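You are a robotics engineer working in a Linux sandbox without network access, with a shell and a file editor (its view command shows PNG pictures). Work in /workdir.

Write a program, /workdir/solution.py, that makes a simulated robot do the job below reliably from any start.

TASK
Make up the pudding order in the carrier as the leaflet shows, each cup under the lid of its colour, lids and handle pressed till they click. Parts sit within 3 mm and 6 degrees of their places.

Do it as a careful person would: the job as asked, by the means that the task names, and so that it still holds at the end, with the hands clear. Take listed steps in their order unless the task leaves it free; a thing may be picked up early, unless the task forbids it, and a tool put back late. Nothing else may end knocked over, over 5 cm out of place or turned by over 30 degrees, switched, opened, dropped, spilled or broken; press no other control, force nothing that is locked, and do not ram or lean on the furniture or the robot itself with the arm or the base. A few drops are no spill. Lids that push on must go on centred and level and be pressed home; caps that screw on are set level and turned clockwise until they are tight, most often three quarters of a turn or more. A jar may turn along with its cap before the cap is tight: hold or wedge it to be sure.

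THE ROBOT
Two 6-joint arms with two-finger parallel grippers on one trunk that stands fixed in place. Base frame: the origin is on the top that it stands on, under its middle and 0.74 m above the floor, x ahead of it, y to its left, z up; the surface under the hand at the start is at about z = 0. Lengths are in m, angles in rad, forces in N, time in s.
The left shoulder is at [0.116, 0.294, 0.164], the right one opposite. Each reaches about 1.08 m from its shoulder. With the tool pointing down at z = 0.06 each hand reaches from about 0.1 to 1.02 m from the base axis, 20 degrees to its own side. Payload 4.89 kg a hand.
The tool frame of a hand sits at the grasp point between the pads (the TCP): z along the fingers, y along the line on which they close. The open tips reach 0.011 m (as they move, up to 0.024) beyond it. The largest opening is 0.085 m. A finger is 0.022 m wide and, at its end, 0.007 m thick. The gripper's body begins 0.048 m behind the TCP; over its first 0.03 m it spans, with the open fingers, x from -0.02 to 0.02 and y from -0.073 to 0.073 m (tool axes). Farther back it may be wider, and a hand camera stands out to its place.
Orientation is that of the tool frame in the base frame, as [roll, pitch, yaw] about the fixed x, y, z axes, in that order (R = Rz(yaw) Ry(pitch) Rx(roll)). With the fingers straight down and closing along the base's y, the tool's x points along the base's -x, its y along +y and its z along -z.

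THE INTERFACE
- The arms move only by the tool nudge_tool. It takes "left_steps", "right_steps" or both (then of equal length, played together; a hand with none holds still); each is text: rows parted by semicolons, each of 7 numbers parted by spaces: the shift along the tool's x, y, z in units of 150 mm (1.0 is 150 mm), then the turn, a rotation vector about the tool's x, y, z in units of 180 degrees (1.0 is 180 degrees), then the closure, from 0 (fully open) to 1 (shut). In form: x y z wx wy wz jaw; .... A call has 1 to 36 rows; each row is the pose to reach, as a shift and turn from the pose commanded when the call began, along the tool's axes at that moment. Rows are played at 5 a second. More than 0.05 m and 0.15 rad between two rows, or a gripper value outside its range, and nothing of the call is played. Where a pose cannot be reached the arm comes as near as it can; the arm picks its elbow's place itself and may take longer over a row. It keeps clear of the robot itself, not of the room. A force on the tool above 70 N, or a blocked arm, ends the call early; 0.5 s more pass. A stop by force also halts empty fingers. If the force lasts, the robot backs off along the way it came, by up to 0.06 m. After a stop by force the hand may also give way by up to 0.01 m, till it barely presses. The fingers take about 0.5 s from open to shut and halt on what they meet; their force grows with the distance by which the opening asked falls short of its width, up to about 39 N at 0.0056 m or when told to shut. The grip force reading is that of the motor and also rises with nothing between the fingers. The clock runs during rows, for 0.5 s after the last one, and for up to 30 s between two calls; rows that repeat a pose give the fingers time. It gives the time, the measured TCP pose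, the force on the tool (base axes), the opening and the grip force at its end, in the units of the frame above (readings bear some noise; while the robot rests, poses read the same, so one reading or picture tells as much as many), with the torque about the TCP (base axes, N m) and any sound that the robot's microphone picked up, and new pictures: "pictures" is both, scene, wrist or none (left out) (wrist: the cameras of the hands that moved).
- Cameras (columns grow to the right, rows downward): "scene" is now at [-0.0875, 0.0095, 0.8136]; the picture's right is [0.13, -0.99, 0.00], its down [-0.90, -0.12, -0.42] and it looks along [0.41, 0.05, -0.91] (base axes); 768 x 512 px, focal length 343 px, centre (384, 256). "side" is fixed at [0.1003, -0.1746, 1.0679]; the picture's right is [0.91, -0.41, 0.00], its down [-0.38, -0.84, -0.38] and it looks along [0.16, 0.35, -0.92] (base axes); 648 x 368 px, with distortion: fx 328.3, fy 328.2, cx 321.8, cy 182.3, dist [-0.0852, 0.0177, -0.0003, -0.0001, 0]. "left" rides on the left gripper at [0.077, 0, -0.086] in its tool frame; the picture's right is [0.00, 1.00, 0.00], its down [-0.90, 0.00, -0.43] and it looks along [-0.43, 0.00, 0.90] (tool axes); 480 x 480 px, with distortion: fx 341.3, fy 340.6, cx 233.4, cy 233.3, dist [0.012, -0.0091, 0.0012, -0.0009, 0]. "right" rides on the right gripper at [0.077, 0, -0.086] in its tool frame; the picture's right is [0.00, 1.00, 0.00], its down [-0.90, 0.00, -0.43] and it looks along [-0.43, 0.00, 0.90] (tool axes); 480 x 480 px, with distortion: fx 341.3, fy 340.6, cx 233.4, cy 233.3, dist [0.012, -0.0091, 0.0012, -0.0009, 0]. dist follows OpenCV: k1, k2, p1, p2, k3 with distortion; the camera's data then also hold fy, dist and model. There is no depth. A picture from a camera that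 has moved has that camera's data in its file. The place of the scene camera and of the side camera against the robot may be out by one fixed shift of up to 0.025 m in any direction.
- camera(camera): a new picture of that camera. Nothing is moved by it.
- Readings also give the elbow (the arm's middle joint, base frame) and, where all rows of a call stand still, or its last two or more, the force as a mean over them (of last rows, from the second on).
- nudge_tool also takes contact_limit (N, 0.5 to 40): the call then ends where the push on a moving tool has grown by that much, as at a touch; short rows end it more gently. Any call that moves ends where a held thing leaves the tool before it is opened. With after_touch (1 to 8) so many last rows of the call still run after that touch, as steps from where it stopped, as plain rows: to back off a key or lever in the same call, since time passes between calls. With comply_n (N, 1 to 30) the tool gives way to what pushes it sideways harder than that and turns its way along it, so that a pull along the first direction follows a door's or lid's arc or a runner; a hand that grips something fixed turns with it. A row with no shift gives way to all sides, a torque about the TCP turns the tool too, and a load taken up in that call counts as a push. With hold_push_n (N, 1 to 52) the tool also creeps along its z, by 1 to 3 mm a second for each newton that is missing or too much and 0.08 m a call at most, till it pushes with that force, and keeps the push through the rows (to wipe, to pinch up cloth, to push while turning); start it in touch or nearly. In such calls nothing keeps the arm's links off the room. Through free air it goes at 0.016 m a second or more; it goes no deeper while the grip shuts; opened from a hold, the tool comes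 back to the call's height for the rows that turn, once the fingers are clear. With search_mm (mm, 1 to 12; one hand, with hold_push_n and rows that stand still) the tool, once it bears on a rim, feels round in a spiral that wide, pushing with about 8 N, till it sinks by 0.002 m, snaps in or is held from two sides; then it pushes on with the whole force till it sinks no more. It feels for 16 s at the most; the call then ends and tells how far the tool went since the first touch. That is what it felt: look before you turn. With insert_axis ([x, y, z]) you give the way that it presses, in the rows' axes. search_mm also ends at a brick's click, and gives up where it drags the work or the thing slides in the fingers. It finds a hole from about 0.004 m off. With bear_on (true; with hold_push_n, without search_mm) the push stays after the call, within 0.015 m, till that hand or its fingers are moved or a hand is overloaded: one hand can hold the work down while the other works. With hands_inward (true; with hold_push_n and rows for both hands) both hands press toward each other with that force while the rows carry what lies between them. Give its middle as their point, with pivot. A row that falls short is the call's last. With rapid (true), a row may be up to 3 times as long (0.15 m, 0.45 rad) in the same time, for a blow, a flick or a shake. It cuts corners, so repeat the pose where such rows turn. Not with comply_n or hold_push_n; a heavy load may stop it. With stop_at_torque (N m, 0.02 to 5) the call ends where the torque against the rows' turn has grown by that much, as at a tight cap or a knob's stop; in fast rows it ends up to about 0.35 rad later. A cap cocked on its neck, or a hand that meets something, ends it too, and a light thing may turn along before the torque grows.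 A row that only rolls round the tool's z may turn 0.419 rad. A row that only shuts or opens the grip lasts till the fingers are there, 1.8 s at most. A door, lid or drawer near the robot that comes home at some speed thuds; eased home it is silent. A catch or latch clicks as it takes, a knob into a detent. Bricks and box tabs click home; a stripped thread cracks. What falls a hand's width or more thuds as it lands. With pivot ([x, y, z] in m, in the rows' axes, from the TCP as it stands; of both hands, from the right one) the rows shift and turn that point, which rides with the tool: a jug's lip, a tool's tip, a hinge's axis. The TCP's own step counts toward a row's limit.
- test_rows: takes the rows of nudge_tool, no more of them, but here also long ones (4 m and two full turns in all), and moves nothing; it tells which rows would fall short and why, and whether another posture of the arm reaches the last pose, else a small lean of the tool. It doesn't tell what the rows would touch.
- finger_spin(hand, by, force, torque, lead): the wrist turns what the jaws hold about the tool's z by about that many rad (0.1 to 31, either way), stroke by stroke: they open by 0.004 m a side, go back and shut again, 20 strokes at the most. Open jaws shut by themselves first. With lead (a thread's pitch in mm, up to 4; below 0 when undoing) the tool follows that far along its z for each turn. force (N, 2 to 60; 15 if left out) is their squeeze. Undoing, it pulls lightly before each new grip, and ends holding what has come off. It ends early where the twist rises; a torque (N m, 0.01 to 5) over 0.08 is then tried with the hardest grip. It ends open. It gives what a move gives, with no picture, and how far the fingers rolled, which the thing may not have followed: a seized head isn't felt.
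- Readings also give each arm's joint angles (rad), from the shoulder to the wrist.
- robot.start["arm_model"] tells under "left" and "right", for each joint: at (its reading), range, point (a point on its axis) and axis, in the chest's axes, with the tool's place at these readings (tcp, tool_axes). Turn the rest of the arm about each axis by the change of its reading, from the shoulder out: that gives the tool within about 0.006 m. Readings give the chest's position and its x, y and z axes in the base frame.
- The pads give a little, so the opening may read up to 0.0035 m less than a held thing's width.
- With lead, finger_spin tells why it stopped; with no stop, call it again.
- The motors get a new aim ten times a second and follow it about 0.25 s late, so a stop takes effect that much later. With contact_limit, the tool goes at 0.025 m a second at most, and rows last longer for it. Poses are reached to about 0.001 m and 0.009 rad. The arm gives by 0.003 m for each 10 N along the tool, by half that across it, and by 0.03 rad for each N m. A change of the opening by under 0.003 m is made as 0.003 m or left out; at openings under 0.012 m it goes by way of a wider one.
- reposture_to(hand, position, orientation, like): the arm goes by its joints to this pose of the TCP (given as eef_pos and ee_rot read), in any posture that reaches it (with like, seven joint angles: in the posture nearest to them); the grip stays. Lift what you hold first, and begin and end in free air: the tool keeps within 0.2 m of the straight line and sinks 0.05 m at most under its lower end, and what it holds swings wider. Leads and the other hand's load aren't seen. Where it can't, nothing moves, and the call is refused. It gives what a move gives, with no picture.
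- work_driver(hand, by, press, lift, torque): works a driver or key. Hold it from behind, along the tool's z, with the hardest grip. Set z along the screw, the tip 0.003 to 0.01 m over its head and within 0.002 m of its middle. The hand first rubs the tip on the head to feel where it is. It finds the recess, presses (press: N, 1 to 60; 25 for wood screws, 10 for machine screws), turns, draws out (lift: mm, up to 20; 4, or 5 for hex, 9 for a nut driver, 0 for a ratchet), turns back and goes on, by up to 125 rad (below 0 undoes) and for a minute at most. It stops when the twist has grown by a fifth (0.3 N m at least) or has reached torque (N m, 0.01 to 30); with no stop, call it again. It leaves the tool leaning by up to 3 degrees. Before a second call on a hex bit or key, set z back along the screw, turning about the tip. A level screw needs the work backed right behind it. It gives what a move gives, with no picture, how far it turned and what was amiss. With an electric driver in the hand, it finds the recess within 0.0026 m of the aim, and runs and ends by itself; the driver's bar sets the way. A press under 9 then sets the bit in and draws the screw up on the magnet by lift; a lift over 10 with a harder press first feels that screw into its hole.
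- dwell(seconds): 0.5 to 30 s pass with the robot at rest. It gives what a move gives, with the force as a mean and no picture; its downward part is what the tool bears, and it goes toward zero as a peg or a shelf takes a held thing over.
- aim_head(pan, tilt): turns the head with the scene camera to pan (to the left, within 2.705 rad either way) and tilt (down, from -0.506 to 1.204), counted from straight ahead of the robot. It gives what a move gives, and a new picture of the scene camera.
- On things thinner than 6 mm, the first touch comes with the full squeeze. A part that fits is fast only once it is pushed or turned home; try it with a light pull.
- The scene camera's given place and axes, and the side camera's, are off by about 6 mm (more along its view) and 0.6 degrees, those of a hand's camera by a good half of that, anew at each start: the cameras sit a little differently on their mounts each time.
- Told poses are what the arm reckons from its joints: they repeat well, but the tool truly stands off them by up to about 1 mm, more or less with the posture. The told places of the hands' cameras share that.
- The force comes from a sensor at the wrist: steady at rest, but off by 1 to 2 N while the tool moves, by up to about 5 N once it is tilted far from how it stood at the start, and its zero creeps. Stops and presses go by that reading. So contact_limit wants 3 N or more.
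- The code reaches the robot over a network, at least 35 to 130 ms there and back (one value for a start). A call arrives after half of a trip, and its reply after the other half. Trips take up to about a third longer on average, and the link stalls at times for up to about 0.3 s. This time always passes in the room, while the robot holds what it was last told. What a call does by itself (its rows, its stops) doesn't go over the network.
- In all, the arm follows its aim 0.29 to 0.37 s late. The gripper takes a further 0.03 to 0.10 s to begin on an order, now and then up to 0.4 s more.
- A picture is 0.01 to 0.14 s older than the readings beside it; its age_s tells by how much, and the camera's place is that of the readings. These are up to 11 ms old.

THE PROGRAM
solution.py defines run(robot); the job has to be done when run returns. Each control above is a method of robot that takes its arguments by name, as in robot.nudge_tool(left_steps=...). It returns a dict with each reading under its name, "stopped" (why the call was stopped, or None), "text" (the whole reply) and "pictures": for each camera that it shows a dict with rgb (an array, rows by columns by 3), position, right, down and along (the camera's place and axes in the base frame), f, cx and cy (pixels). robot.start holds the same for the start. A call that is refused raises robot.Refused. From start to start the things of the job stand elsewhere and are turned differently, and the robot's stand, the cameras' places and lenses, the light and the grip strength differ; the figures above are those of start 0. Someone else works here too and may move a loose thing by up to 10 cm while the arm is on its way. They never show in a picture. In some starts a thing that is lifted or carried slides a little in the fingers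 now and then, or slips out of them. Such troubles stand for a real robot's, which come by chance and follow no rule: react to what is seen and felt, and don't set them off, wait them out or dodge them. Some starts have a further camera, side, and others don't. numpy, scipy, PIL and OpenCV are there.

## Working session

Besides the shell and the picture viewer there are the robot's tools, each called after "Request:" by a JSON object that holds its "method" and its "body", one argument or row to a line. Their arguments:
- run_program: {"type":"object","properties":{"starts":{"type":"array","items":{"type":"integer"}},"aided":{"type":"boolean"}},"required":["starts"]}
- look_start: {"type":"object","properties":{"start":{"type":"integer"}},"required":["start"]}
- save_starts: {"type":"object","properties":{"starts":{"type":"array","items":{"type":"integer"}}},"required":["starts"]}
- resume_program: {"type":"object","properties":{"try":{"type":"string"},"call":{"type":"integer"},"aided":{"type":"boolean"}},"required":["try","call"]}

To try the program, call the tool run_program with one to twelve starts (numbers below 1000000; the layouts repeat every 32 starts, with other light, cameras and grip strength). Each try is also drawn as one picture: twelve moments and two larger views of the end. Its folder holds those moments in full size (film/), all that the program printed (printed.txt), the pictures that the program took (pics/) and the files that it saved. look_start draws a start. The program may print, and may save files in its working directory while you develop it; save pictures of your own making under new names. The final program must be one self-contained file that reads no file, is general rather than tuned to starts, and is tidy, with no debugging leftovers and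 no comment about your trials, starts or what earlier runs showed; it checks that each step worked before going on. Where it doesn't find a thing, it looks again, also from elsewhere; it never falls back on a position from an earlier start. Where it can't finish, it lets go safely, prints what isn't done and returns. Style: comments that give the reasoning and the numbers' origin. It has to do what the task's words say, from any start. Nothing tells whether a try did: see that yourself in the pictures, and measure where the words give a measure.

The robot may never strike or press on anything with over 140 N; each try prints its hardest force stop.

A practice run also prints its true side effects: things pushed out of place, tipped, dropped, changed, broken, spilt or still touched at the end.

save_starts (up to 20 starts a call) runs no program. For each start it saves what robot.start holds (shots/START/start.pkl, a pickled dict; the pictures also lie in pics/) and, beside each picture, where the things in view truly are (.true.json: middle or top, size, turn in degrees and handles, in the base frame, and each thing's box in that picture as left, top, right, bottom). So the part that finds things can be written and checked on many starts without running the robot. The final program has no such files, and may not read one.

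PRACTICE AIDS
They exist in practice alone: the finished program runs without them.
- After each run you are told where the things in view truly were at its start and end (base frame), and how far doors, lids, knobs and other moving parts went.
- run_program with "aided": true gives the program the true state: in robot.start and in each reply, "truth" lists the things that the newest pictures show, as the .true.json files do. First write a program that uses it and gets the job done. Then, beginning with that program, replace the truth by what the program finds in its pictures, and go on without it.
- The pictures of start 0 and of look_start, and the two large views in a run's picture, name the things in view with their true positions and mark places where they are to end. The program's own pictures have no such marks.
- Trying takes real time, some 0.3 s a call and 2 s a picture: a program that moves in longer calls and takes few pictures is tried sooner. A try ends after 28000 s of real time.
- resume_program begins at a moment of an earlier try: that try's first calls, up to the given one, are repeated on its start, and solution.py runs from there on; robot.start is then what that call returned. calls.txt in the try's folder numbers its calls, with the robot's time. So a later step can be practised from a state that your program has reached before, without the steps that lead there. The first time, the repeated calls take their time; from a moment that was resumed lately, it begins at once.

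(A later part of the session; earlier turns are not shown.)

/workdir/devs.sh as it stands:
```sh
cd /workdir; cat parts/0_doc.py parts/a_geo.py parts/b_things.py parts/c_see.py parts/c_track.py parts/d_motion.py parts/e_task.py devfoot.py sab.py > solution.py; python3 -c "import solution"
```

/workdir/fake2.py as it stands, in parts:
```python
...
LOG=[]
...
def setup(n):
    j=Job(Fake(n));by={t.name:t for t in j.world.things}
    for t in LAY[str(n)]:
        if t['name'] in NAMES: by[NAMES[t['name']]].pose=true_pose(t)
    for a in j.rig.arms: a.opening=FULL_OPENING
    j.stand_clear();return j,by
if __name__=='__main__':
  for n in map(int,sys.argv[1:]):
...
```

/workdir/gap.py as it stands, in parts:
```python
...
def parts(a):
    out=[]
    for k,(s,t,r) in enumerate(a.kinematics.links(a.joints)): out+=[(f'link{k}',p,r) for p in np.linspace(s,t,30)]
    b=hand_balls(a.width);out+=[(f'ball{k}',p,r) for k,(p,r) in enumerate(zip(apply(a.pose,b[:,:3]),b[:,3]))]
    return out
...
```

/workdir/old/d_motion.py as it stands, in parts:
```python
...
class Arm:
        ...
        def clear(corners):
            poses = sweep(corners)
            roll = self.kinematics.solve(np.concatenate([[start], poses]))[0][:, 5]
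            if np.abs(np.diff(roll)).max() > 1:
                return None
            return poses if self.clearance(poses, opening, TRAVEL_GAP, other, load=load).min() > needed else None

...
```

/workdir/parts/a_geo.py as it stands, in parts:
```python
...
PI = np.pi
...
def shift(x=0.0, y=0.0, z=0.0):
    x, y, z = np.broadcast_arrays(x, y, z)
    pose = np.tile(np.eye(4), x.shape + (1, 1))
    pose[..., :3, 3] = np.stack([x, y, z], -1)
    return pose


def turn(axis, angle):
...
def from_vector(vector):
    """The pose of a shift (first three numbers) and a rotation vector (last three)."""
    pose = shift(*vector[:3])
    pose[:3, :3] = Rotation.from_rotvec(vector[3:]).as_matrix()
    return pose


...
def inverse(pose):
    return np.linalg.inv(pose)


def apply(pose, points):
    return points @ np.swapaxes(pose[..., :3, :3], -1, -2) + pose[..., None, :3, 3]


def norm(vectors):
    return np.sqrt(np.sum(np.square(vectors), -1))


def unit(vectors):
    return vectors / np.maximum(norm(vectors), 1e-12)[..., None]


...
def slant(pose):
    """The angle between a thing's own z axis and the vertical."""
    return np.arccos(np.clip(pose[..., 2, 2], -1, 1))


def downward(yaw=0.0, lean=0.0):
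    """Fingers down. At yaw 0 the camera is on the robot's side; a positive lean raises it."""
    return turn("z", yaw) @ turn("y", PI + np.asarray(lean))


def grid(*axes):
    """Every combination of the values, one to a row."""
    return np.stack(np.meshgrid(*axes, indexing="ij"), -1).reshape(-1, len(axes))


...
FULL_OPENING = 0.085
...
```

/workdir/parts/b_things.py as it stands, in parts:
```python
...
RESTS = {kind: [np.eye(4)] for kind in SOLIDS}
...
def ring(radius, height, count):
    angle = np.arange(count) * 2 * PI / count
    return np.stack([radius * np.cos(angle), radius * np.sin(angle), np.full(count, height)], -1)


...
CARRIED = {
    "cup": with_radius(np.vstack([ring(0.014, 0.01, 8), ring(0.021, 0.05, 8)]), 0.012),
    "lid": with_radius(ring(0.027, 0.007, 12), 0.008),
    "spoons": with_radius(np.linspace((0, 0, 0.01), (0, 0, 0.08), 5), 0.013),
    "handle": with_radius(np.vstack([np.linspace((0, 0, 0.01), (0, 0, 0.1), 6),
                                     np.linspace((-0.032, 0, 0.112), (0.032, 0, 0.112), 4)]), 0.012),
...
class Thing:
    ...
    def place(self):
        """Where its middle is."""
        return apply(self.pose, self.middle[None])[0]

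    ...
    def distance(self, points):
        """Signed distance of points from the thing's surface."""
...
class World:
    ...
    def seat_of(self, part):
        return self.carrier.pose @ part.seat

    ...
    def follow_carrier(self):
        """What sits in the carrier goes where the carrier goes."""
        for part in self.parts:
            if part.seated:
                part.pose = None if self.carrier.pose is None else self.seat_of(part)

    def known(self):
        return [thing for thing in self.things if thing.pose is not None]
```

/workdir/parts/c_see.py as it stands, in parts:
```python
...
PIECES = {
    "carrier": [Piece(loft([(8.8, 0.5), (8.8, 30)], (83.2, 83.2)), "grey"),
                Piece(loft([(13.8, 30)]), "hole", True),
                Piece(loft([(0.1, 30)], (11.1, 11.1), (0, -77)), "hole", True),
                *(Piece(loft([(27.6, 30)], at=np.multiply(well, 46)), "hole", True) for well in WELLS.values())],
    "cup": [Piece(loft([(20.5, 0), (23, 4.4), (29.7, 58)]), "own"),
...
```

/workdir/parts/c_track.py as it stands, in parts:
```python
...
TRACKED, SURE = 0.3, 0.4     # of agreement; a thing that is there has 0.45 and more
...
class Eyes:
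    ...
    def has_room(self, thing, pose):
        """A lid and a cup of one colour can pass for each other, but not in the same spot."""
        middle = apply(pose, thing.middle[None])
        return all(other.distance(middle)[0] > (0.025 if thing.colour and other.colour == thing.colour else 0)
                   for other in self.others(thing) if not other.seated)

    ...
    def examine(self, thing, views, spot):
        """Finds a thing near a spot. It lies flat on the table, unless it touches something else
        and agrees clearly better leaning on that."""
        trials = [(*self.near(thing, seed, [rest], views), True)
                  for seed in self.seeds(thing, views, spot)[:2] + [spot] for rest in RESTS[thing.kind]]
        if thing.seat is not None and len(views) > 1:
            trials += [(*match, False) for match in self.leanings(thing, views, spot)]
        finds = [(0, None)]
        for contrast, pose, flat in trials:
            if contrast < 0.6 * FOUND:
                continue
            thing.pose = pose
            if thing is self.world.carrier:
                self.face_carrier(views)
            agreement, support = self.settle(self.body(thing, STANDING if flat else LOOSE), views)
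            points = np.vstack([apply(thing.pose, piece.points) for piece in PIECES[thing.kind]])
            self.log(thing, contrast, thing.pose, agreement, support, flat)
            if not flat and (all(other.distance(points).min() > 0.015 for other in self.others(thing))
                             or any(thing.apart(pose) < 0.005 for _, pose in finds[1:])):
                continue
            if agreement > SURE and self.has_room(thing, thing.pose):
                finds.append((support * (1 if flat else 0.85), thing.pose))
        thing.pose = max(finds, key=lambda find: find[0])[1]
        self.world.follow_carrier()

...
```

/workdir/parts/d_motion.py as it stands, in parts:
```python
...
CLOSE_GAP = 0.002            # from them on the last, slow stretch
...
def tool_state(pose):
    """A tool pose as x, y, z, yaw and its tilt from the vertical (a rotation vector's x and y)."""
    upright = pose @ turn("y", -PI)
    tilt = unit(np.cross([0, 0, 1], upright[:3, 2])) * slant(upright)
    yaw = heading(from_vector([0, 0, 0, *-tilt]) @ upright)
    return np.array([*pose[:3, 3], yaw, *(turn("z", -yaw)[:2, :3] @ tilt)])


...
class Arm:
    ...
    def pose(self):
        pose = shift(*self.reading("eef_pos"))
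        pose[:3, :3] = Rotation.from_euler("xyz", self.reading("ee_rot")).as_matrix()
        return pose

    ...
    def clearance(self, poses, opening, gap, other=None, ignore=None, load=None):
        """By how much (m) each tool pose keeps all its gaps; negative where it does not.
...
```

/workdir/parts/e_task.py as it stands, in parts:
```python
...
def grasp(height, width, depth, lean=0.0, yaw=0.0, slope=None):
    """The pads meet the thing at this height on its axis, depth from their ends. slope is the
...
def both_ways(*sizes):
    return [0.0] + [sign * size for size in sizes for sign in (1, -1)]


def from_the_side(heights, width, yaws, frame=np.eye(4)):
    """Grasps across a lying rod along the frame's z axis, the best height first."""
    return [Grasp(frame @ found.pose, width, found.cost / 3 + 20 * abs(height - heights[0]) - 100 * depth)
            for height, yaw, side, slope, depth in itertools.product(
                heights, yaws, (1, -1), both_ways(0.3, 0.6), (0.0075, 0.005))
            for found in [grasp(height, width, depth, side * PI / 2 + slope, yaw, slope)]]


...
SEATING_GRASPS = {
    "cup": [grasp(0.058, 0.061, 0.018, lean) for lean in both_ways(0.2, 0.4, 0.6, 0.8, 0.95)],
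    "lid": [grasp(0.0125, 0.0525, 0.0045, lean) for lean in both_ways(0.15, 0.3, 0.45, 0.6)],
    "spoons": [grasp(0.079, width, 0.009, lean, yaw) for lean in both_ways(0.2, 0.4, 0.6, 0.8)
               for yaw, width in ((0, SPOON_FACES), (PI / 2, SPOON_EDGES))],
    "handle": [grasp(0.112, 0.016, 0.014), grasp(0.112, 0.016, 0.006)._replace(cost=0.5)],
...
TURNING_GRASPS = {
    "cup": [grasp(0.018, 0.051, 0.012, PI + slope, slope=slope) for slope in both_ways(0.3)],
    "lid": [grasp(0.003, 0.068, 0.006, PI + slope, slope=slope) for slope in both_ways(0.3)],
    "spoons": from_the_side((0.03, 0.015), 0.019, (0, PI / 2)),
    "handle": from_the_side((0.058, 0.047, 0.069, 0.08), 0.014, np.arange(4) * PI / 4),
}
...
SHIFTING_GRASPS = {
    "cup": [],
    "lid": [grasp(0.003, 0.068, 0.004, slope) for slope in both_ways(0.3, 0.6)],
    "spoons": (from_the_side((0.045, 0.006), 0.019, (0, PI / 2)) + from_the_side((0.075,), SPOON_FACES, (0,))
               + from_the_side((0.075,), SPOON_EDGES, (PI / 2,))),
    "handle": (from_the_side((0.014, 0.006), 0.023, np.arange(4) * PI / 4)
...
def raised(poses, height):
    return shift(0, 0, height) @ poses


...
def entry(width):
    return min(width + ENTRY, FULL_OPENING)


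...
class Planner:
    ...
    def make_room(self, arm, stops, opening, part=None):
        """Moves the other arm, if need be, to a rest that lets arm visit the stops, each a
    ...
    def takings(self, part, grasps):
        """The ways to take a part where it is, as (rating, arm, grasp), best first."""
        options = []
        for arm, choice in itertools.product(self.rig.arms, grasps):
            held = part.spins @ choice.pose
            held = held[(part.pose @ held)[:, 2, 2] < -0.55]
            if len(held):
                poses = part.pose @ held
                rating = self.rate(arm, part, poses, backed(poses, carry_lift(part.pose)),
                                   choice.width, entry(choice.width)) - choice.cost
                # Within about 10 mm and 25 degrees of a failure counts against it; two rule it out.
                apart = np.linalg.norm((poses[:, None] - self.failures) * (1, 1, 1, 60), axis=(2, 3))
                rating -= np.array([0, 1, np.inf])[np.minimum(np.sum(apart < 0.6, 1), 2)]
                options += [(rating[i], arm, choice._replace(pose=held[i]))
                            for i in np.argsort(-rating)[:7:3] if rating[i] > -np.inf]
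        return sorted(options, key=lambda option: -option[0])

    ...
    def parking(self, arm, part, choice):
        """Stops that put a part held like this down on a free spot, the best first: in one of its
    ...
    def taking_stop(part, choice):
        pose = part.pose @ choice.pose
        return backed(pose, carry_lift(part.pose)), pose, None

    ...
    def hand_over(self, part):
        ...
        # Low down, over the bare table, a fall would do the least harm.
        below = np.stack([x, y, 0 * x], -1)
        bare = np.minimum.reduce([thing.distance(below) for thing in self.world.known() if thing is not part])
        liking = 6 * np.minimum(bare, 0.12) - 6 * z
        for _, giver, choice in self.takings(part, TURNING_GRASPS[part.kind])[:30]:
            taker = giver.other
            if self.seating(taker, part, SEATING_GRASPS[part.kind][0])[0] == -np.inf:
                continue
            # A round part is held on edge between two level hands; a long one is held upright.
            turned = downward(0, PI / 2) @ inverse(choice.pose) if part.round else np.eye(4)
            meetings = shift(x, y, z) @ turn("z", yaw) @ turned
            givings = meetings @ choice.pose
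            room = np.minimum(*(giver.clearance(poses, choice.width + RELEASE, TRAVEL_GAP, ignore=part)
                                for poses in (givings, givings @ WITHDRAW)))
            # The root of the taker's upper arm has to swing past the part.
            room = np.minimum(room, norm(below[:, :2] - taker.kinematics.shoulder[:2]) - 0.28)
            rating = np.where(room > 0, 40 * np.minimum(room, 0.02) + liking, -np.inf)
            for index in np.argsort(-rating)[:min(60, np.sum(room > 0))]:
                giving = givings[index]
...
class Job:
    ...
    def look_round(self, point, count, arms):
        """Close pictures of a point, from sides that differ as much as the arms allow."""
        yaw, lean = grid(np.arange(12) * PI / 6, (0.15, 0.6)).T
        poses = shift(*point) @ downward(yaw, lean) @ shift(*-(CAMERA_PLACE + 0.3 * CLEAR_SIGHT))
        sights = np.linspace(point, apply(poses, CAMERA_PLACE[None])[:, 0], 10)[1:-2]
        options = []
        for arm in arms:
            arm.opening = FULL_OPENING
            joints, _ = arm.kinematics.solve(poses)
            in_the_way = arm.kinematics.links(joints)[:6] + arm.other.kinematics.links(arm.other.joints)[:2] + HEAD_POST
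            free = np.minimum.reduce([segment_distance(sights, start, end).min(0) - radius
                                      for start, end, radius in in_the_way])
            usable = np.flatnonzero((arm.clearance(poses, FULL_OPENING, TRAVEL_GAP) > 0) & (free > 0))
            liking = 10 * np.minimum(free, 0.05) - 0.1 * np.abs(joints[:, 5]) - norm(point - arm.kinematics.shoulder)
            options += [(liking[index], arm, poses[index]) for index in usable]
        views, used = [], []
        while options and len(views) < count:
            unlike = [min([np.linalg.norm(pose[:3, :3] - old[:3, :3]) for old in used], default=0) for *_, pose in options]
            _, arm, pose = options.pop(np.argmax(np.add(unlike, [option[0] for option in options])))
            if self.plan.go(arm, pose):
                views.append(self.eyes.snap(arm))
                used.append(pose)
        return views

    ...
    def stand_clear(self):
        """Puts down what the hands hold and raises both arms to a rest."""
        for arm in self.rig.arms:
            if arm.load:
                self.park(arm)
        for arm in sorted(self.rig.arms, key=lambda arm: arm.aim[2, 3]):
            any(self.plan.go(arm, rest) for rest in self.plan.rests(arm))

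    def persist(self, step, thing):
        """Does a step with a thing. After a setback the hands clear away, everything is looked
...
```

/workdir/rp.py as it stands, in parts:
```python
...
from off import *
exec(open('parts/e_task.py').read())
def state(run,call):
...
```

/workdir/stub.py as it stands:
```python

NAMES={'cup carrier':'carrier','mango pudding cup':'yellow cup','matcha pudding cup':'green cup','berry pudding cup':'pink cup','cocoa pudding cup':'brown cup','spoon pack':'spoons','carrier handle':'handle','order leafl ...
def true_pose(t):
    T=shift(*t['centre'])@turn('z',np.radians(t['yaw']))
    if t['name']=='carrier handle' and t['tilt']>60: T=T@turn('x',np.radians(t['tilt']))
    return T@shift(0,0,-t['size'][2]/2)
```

```bash
cd /workdir && python3 - <<'E'
def sub(s,a,b,n=1):
    assert s.count(a)==n,(s.count(a),a)
    return s.replace(a,b)
p='parts/c_track.py';s=open(p).read()
s=sub(s,'''            if agreement > SURE and self.has_room(thing, thing.pose):
                finds''','''            if agreement > SURE and points[:, 2].min() > -0.004 and self.has_room(thing, thing.pose):
                finds''')
open(p,'w').write(s)
p='parts/e_task.py';s=open(p).read()
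s=sub(s,"yaw, lean = grid(np.arange(12) * PI / 6, (0.15, 0.6)).T","yaw, lean = grid(np.arange(12) * PI / 6, (0.15, 0.5, 0.8)).T")
s=sub(s,'''        options = []
        for arm in arms:
            arm.opening = FULL_OPENING
''','''        hidden = np.any([thing.distance(sights).min(0) < 0 for thing in self.world.known()
                         if thing.distance(point[None])[0] > 0], 0)
        options = []
        for arm in arms:
            arm.opening = FULL_OPENING
''')
s=sub(s,"- norm(point - arm.kinematics.shoulder)\n","- norm(point - arm.kinematics.shoulder) - hidden\n")
open(p,'w').write(s)
E
cat > fuzz.py <<'E'
# planning after a fall: random resting places near the way of each part
from fake2 import *
import fake2
def scene(seed):
    rng=np.random.default_rng(seed);n=seed%32;j,by=setup(n);w=j.world
    if w.carrier.pose is None: return None
    k=rng.choice(10,p=np.array([1,1,1,1,1.5,1.5,1.5,1.5,5,5])/20);part=w.parts[k]
    if part.pose is None: return None
    for p in w.parts[:k]: p.seated=True
    w.follow_carrier();a,b=part.place,w.seat_of(part)[:3,3];old=part.pose
    pts=np.vstack([p.points for p in PIECES[part.kind]]+[CARRIED[part.kind][:,:3]])
    for _ in range(200):
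        c=a+(b-a)*rng.random()+rng.normal(0,.06,3);R=RESTS[part.kind];i=rng.integers(len(R))
        if part.kind=='handle': i=1
        if part.kind=='cup' and i==2 and rng.random()<.8: i=1
        T=turn('z',rng.uniform(0,7))@R[i];T=shift(*(c-apply(T,part.middle[None])[0])[:2])@T
        if min(norm(c[:2]-e.kinematics.shoulder[:2]) for e in j.rig.arms)<.125 or norm(c[:2])<.09 or c[0]<.03: continue
        for z in (0,.03,.076):
            P=apply(raised(T,z),pts)
            if min(o.distance(P).min() for o in w.known() if o is not part)>-.0006 and (z==0 or w.carrier.distance(c[None]*(1,1,0)+(0,0,.01))[0]<-.01):
                part.pose=raised(T,z);return j,part,i,z
if __name__=='__main__':
  fake2.ATTEMPTS=3
  for seed in range(*map(int,sys.argv[1:4])):
    sc=scene(seed)
    if not sc: continue
    j,part,i,z=sc;LOG.clear();t=time.time();d=min((o.distance(apply(part.pose,CARRIED[part.kind][:,:3])).min(),o.name) for o in j.world.known() if o is not part);at=part.place
    try: j.persist(j.place,part);j.stand_clear();ok='ok'
    except Setback as e: ok='FAIL'
    sys.stdout.write(f"{seed} {ok} {part.kind} rest{i} z{z} at {at[:2]} near {d[1]} {d[0]*1000:.0f} cpu {time.time()-t:.0f} {[l.replace('Trying again: ','') for l in dict.fromkeys(LOG) if 'LEAN' not in l]}\n");sys.stdout.flush()
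E
cat > fuzz.sh <<'E'
cd /workdir; export OMP_NUM_THREADS=1; (timeout 3000 python3 fuzz.py $1 $2 2 > /tmp/z1.txt 2>&1 &  timeout 3000 python3 fuzz.py $(($1+1)) $2 2 > /tmp/z2.txt 2>&1; wait); cat /tmp/z1.txt /tmp/z2.txt | sort -n > /tmp/z.txt; awk '{k=$3" "$4" "$5;n[k]++;if($2!="ok")f[k]++} END{for(k in n)print k,n[k],"fail",f[k]+0}' /tmp/z.txt | sort; grep -v "ok.*\[\]$\|ok.*\['PARK [a-z ]*'\]$" /tmp/z.txt | cut -c1-230
E
sh fuzz.sh 0 130
```

```text
cup rest0 z0 7 fail 0
cup rest1 z0 11 fail 4
handle rest1 z0 39 fail 0
lid rest0 z0 20 fail 0
lid rest1 z0 14 fail 0
spoons rest0 z0 15 fail 0
spoons rest1 z0 16 fail 1
spoons rest2 z0 8 fail 0
7 FAIL spoons rest1 z0 at [0.165 0.324] near carrier 175 cpu 120 ['no way was found to take the spoons to its place.']
53 FAIL cup rest1 z0 at [0.351 0.311] near green cup 15 cpu 1 ['no way was found to take the yellow cup to its place.']
65 FAIL cup rest1 z0 at [0.231 0.3  ] near pink cup 12 cpu 1 ['no way was found to take the yellow cup to its place.']
68 ok lid rest1 z0 at [ 0.144 -0.163] near carrier 73 cpu 5 ['the brown lid cannot be seated as it is held.', 'PARK brown lid']
78 ok lid rest1 z0 at [ 0.33  -0.102] near brown lid 56 cpu 5 ['the pink lid cannot be seated as it is held.', 'PARK pink lid']
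85 FAIL cup rest1 z0 at [0.237 0.29 ] near carrier 17 cpu 1 ['no way was found to take the yellow cup to its place.']
112 FAIL cup rest1 z0 at [0.211 0.359] near brown cup 56 cpu 2 ['no way was found to take the pink cup to its place.']
```

```bash
cd /workdir && python3 - <<'E'
def sub(s,a,b,n=1):
    assert s.count(a)==n,(s.count(a),a)
    return s.replace(a,b)
p='parts/e_task.py';s=open(p).read()
s=sub(s,'''    "cup": [grasp(0.018, 0.051, 0.012, PI + slope, slope=slope) for slope in both_ways(0.3)],
''','''    "cup": ([grasp(0.018, 0.051, 0.012, PI + slope, slope=slope) for slope in both_ways(0.3)]
            + from_the_side((0.02,), 0.0525, (0,), depths=(0.013,))),
''')
s=sub(s,'''def from_the_side(heights, width, yaws, frame=np.eye(4)):''','''def from_the_side(heights, width, yaws, frame=np.eye(4), depths=(0.0075, 0.005)):''')
s=sub(s,"both_ways(0.3, 0.6), (0.0075, 0.005))","both_ways(0.3, 0.6), depths)")
s=sub(s,'''            # A round part is held on edge between two level hands; a long one is held upright.
            turned = downward(0, PI / 2) @ inverse(choice.pose) if part.round else np.eye(4)
''','''            # Gripped from below, it is passed between two level hands; from the side, upright.
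            turned = downward(0, PI / 2) @ inverse(choice.pose) if choice.pose[2, 2] > 0.8 else np.eye(4)
''')
open(p,'w').write(s)
s=open('fuzz.py').read()
a=s.index("        for z in (0,.03,.076):");b=s.index("if __name__")
s=s[:a]+'''        def gap(T): P=apply(T,pts);return np.min([o.distance(P) for o in w.known() if o is not part],0),P
        g,P=gap(T)
        if g.min()>0:
            if rng.random()<ONLY: continue
            part.pose=T;return j,part,i,0
        if (g<0).mean()>.7:
            for z in (.032,.078):
                if gap(raised(T,z))[0].min()>0: part.pose=raised(T,z);return j,part,i,z
            continue
        d=unit((P[g<0].mean(0)-P.mean(0))*(1,1,0));low=P[P[:,2]<.012];piv=low[(low@d).argmin()]*(1,1,0)
        for ang in np.arange(.05,1.2,.03):
            U=shift(*piv)@from_vector([0,0,0,*np.cross(d,(0,0,1))*ang])@shift(*-piv)@T;U=raised(U,-apply(U,pts)[:,2].min())
            if gap(U)[0].min()>0:
                if part.kind in('cup','spoons') and i==0: break
                part.pose=U;return j,part,i,'lean'
ONLY=float(os.environ.get('ONLY',0))
'''+s[b:]
s=s.replace("pts=np.vstack([p.points for p in PIECES[part.kind]]+[CARRIED[part.kind][:,:3]])","pts=np.vstack([p.points for p in PIECES[part.kind]]+[CARRIED[part.kind][:,:3]]);pts=np.vstack([pts,(pts+pts[::-1])/2*(1,1,1)]) if part.round else np.vstack([pts,np.vstack([ring(.007,z,8) for z in np.arange(.01,.09,.006)])])").replace("import fake2\n","import fake2,os\n").replace("cpu {time","slant {slant(p0):.1f} cpu {time").replace(";at=part.place",";at=part.place;p0=part.pose")
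open('fuzz.py','w').write(s)
E
sed -i 's/cut -c1-230/cut -c1-200/' fuzz.sh; for s in 53 65 85 112; do OMP_NUM_THREADS=1 python3 fuzz.py $s $((s+1)) 1; done; python3 -c "
from fake2 import *
for n in (7,8): print_=sys.stdout.write;j,by=setup(n);print_(str([a.kinematics.shoulder for a in j.rig.arms])+'\n')"; ONLY=1 sh fuzz.sh 200 260
```

```text
53 FAIL cup rest1 z0 at [0.351 0.311] near green cup 15 slant 1.4 cpu 2 ['no way was found to take the yellow cup to its place.']
65 FAIL cup rest1 z0 at [0.231 0.3  ] near pink cup 12 slant 1.4 cpu 2 ['no way was found to take the yellow cup to its place.']
85 FAIL cup rest1 z0 at [0.237 0.29 ] near carrier 17 slant 1.4 cpu 2 ['no way was found to take the yellow cup to its place.']
112 FAIL cup rest1 z0 at [0.211 0.359] near brown cup 56 slant 1.4 cpu 27 ['no way was found to take the pink cup to its place.']
[array([0.06 , 0.42 , 0.164]), array([ 0.06 , -0.42 ,  0.164])]
[array([0.06 , 0.42 , 0.164]), array([ 0.06 , -0.42 ,  0.164])]
cup rest1 z0.078 2 fail 0
cup rest1 zlean 3 fail 1
cup rest2 zlean 1 fail 0
handle rest1 z0.078 4 fail 0
handle rest1 zlean 13 fail 0
lid rest0 z0.078 5 fail 0
lid rest0 zlean 9 fail 0
lid rest1 z0.078 3 fail 0
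lid rest1 zlean 1 fail 0
spoons rest1 z0.032 1 fail 1
spoons rest1 z0.078 5 fail 0
spoons rest1 zlean 4 fail 0
spoons rest2 z0.078 7 fail 0
spoons rest2 zlean 2 fail 1
224 FAIL spoons rest1 z0.032 at [0.298 0.121] near carrier 12 slant 1.6 cpu 5 ['no way was found to take the spoons to its place.']
239 FAIL cup rest1 zlean at [0.32  0.365] near spoons 6 slant 1.5 cpu 2 ['no way was found to take the yellow cup to its place.']
252 FAIL spoons rest2 zlean at [0.452 0.047] near carrier 7 slant 2.1 cpu 4 ['no way was found to take the spoons to its place.']
```

```bash
cd /workdir && cat > fd.py <<'E'
from fuzz import *
import builtins;pr=builtins.print
j,part,i,z=scene(int(sys.argv[1]));P=j.plan
pr(part.name,part.place,np.degrees(slant(part.pose)),[(o.name,o.place[:2]) for o in j.world.known() if norm((o.place-part.place)[:2])<.16 and o is not part])
for nm,G in (('seat',SEATING_GRASPS),('turn',TURNING_GRASPS),('shift',SHIFTING_GRASPS)):
    T=P.takings(part,G[part.kind]);pr(nm,len(T))
    for r,arm,c in T[:3]:
        st=P.parking(arm,part,c);pr('  ',round(r,2),arm.hand,tool_state(part.pose@c.pose),'parkings',len(st),[P.make_room(arm,[P.taking_stop(part,c)]+s,entry(c.width),part) for s in [[]]+[[s] for s in st[:4]]])
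    best=[]
    for arm in j.rig.arms:
        for c in G[part.kind]:
            h=part.pose@part.spins@c.pose;h=h[h[:,2,2]<-.55]
            if len(h): r=arm.clearance(h,entry(c.width),CLOSE_GAP,None,part);k=r.argmax();best.append((round(r[k]*1000,1),arm.hand,int(arm.gaps[:,k].argmin()),tool_state(h[k])))
    pr('   best',sorted(best,key=lambda b:-b[0])[:2])
E
for s in 112 7 224 252; do python3 fd.py $s; done; ONLY=1 python3 fd.py 224;  ONLY=1 python3 fd.py 252
```

```text
pink cup [0.211 0.359 0.027] 82.50592249883854 [('brown cup', array([0.317, 0.362])), ('spoons', array([0.31 , 0.461]))]
seat 2
   -2.21 right [ 0.197  0.335  0.031  1.041  0.    -0.64 ] parkings 9 [False, False, False, False, False]
   -2.67 right [ 0.197  0.335  0.031  1.041  0.    -0.49 ] parkings 9 [False, False, False, False, False]
   best [(np.float64(12.8), 'right', 22, array([ 0.197,  0.335,  0.031,  1.041,  0.   , -0.49 ])), (np.float64(12.5), 'right', 22, array([ 0.197,  0.335,  0.031,  1.041,  0.   , -0.64 ]))]
turn 3
   1.22 right [ 0.215  0.367  0.033  1.041  0.    -0.169] parkings 6 [False, False, False, False, False]
   0.83 right [ 0.214  0.365  0.032  1.041  0.    -0.469] parkings 9 [False, False, False, False, False]
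   0.36 right [0.216 0.369 0.033 1.041 0.    0.131] parkings 6 [False, False, False, False, False]
   best [(np.float64(11.6), 'right', 22, array([ 0.214,  0.365,  0.032,  1.041,  0.   , -0.469])), (np.float64(9.7), 'right', 9, array([ 0.215,  0.367,  0.033,  1.041,  0.   , -0.169]))]
shift 0
   best []
spoons [0.177 0.071 0.03 ] 59.68388899176395 [('carrier', array([0.292, 0.046])), ('pink cup', array([0.244, 0.09 ])), ('brown cup', array([ 0.248, -0.002])), ('pink lid', array([0.244, 0.09 ])), ('brown lid', array([ 0.248, -0.002]))]
seat 0
   best [(np.float64(-7.0), 'left', 18, array([ 0.211,  0.085,  0.061, -2.777,  0.029, -0.441])), (np.float64(-7.0), 'left', 18, array([ 0.211,  0.085,  0.061,  0.364, -0.029,  0.441]))]
turn 16
   0.59 left [ 0.16   0.064  0.04  -2.772  0.028 -0.071] parkings 9 [True, True, True, True, True]
   0.55 right [ 0.16   0.064  0.04  -2.772  0.028 -0.071] parkings 9 [True, True, True, True, True]
   0.46 left [ 0.16   0.064  0.043 -2.772  0.028 -0.071] parkings 9 [True, True, True, True, True]
   best [(np.float64(17.0), 'left', 22, array([ 0.16 ,  0.064,  0.043, -2.772,  0.028, -0.071])), (np.float64(17.0), 'right', 22, array([ 0.16 ,  0.064,  0.043, -2.772,  0.028, -0.071]))]
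shift 32
   0.54 right [ 0.191  0.077  0.06   0.374 -0.028 -0.229] parkings 9 [True, True, True, True, True]
   0.54 left [ 0.167  0.067  0.045 -2.768  0.028  0.229] parkings 9 [True, True, True, True, True]
   0.49 left [ 0.191  0.077  0.06   0.374 -0.028 -0.229] parkings 9 [True, True, True, True, True]
   best [(np.float64(7.9), 'left', 11, array([ 0.172,  0.069,  0.048, -2.772,  0.028, -0.071])), (np.float64(7.9), 'left', 11, array([ 0.172,  0.069,  0.048,  0.37 , -0.028,  0.071]))]
spoons [0.172 0.318 0.044] 0.0 []
seat 25
   0.76 right [0.172 0.318 0.094 1.79  0.    0.   ] parkings 6 [True, True, True, True, True]
   0.72 right [0.172 0.318 0.094 0.22  0.    0.   ] parkings 6 [True, True, True, True, True]
   0.16 right [ 0.173  0.315  0.094  1.79  -0.    -0.2  ] parkings 6 [True, True, True, True, True]
   best [(np.float64(65.1), 'right', 9, array([ 0.173,  0.312,  0.093,  1.79 ,  0.   , -0.4  ])), (np.float64(65.0), 'right', 22, array([ 0.174,  0.309,  0.092,  1.79 , -0.   , -0.6  ]))]
turn 5
   0.61 left [ 0.176  0.3    0.034 -1.351  0.     0.971] parkings 9 [True, True, True, True, True]
   0.43 left [ 0.176  0.298  0.035 -1.351  0.     0.971] parkings 9 [True, True, True, True, True]
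   -1.04 left [ 0.189  0.322  0.034  0.22  -0.     0.971] parkings 9 [True, True, True, True, True]
   best [(np.float64(12.0), 'left', 22, array([ 0.176,  0.298,  0.035, -1.351,  0.   ,  0.971])), (np.float64(12.0), 'left', 22, array([ 0.191,  0.322,  0.035,  0.22 , -0.   ,  0.971]))]
shift 18
   1.12 left [ 0.176  0.3    0.079 -1.351  0.     0.971] parkings 9 [True, True, True, True, True]
   1.12 left [ 0.176  0.3    0.049 -1.351  0.     0.971] parkings 9 [True, True, True, True, True]
   0.93 right [ 0.176  0.3    0.079  1.79  -0.    -0.971] parkings 9 [True, True, True, True, True]
   best [(np.float64(28.7), 'right', 0, array([ 0.189,  0.322,  0.079,  0.22 , -0.   ,  0.971])), (np.float64(28.7), 'right', 0, array([ 0.189,  0.322,  0.079, -2.922,  0.   , -0.971]))]
spoons [0.403 0.266 0.01 ] 90.0 [('yellow cup', array([0.304, 0.153])), ('green cup', array([0.396, 0.155])), ('yellow lid', array([0.304, 0.153])), ('green lid', array([0.396, 0.155]))]
seat 0
   best [(np.float64(-19.3), 'left', 11, array([ 0.366,  0.239,  0.021,  0.627, -0.   , -0.771])), (np.float64(-19.3), 'right', 11, array([ 0.366,  0.239,  0.021,  0.627, -0.   , -0.771]))]
turn 64
   0.46 left [0.415 0.274 0.029 0.627 0.    0.   ] parkings 6 [True, True, True, True, True]
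   0.32 left [ 0.415  0.274  0.029 -2.515  0.     0.   ] parkings 6 [True, True, True, True, True]
   0.26 right [0.415 0.274 0.029 0.627 0.    0.   ] parkings 6 [True, True, True, True, True]
   best [(np.float64(4.7), 'left', 22, array([0.415, 0.274, 0.029, 0.627, 0.   , 0.   ])), (np.float64(4.7), 'left', 22, array([ 0.415,  0.274,  0.029, -2.515,  0.   ,  0.   ]))]
shift 86
   0.46 left [0.402 0.265 0.029 0.627 0.    0.   ] parkings 6 [True, True, True, True, True]
   0.46 left [0.378 0.247 0.029 0.627 0.    0.   ] parkings 7 [True, True, True, True, True]
   0.32 left [ 0.378  0.247  0.029 -2.515  0.     0.   ] parkings 6 [True, True, True, True, True]
   best [(np.float64(4.7), 'left', 22, array([0.402, 0.265, 0.029, 0.627, 0.   , 0.   ])), (np.float64(4.7), 'left', 22, array([ 0.402,  0.265,  0.029, -2.515,  0.   ,  0.   ]))]
spoons [0.298 0.121 0.042] 90.0 [('carrier', array([0.342, 0.109])), ('yellow cup', array([0.396, 0.145])), ('green cup', array([0.378, 0.055])), ('pink cup', array([0.306, 0.163])), ('brown cup', array([0.288, 0.073])), ('yellow lid', array([0.396, 0.145])), ('green lid', array([0.378, 0.055])), ('pink lid', array([0.306, 0.163])), ('brown lid', array([0.288, 0.073]))]
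seat 0
   best [(np.float64(-9.2), 'left', 15, array([ 0.251,  0.112,  0.05 ,  0.193,  0.   , -0.971])), (np.float64(-9.2), 'left', 15, array([ 0.251,  0.112,  0.05 , -2.949, -0.   ,  0.971]))]
turn 0
   best [(np.float64(-13.0), 'left', 14, array([0.325, 0.126, 0.062, 0.193, 0.   , 0.3  ])), (np.float64(-13.0), 'left', 14, array([ 0.327,  0.127,  0.062,  0.193,  0.   , -0.3  ]))]
shift 0
   best [(np.float64(-12.4), 'left', 14, array([0.334, 0.128, 0.06 , 0.193, 0.   , 0.3  ])), (np.float64(-12.4), 'left', 14, array([0.334, 0.128, 0.062, 0.193, 0.   , 0.3  ]))]
spoons [0.452 0.047 0.028] 120.7595724403462 [('carrier', array([0.351, 0.108])), ('green cup', array([0.396, 0.155])), ('pink cup', array([0.306, 0.061])), ('brown cup', array([0.398, 0.063])), ('green lid', array([0.396, 0.155])), ('pink lid', array([0.306, 0.061])), ('brown lid', array([0.398, 0.063]))]
seat 0
   best []
turn 0
   best [(np.float64(-4.0), 'left', 15, array([ 0.456,  0.044,  0.05 , -2.055, -0.223, -0.248])), (np.float64(-4.0), 'left', 15, array([0.456, 0.044, 0.05 , 1.087, 0.223, 0.248]))]
shift 0
   best [(np.float64(-3.4), 'left', 19, array([ 0.447,  0.022,  0.064, -1.982, -0.25 , -0.836])), (np.float64(-3.4), 'left', 19, array([ 0.448,  0.024,  0.065, -1.982, -0.25 , -0.836]))]
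```

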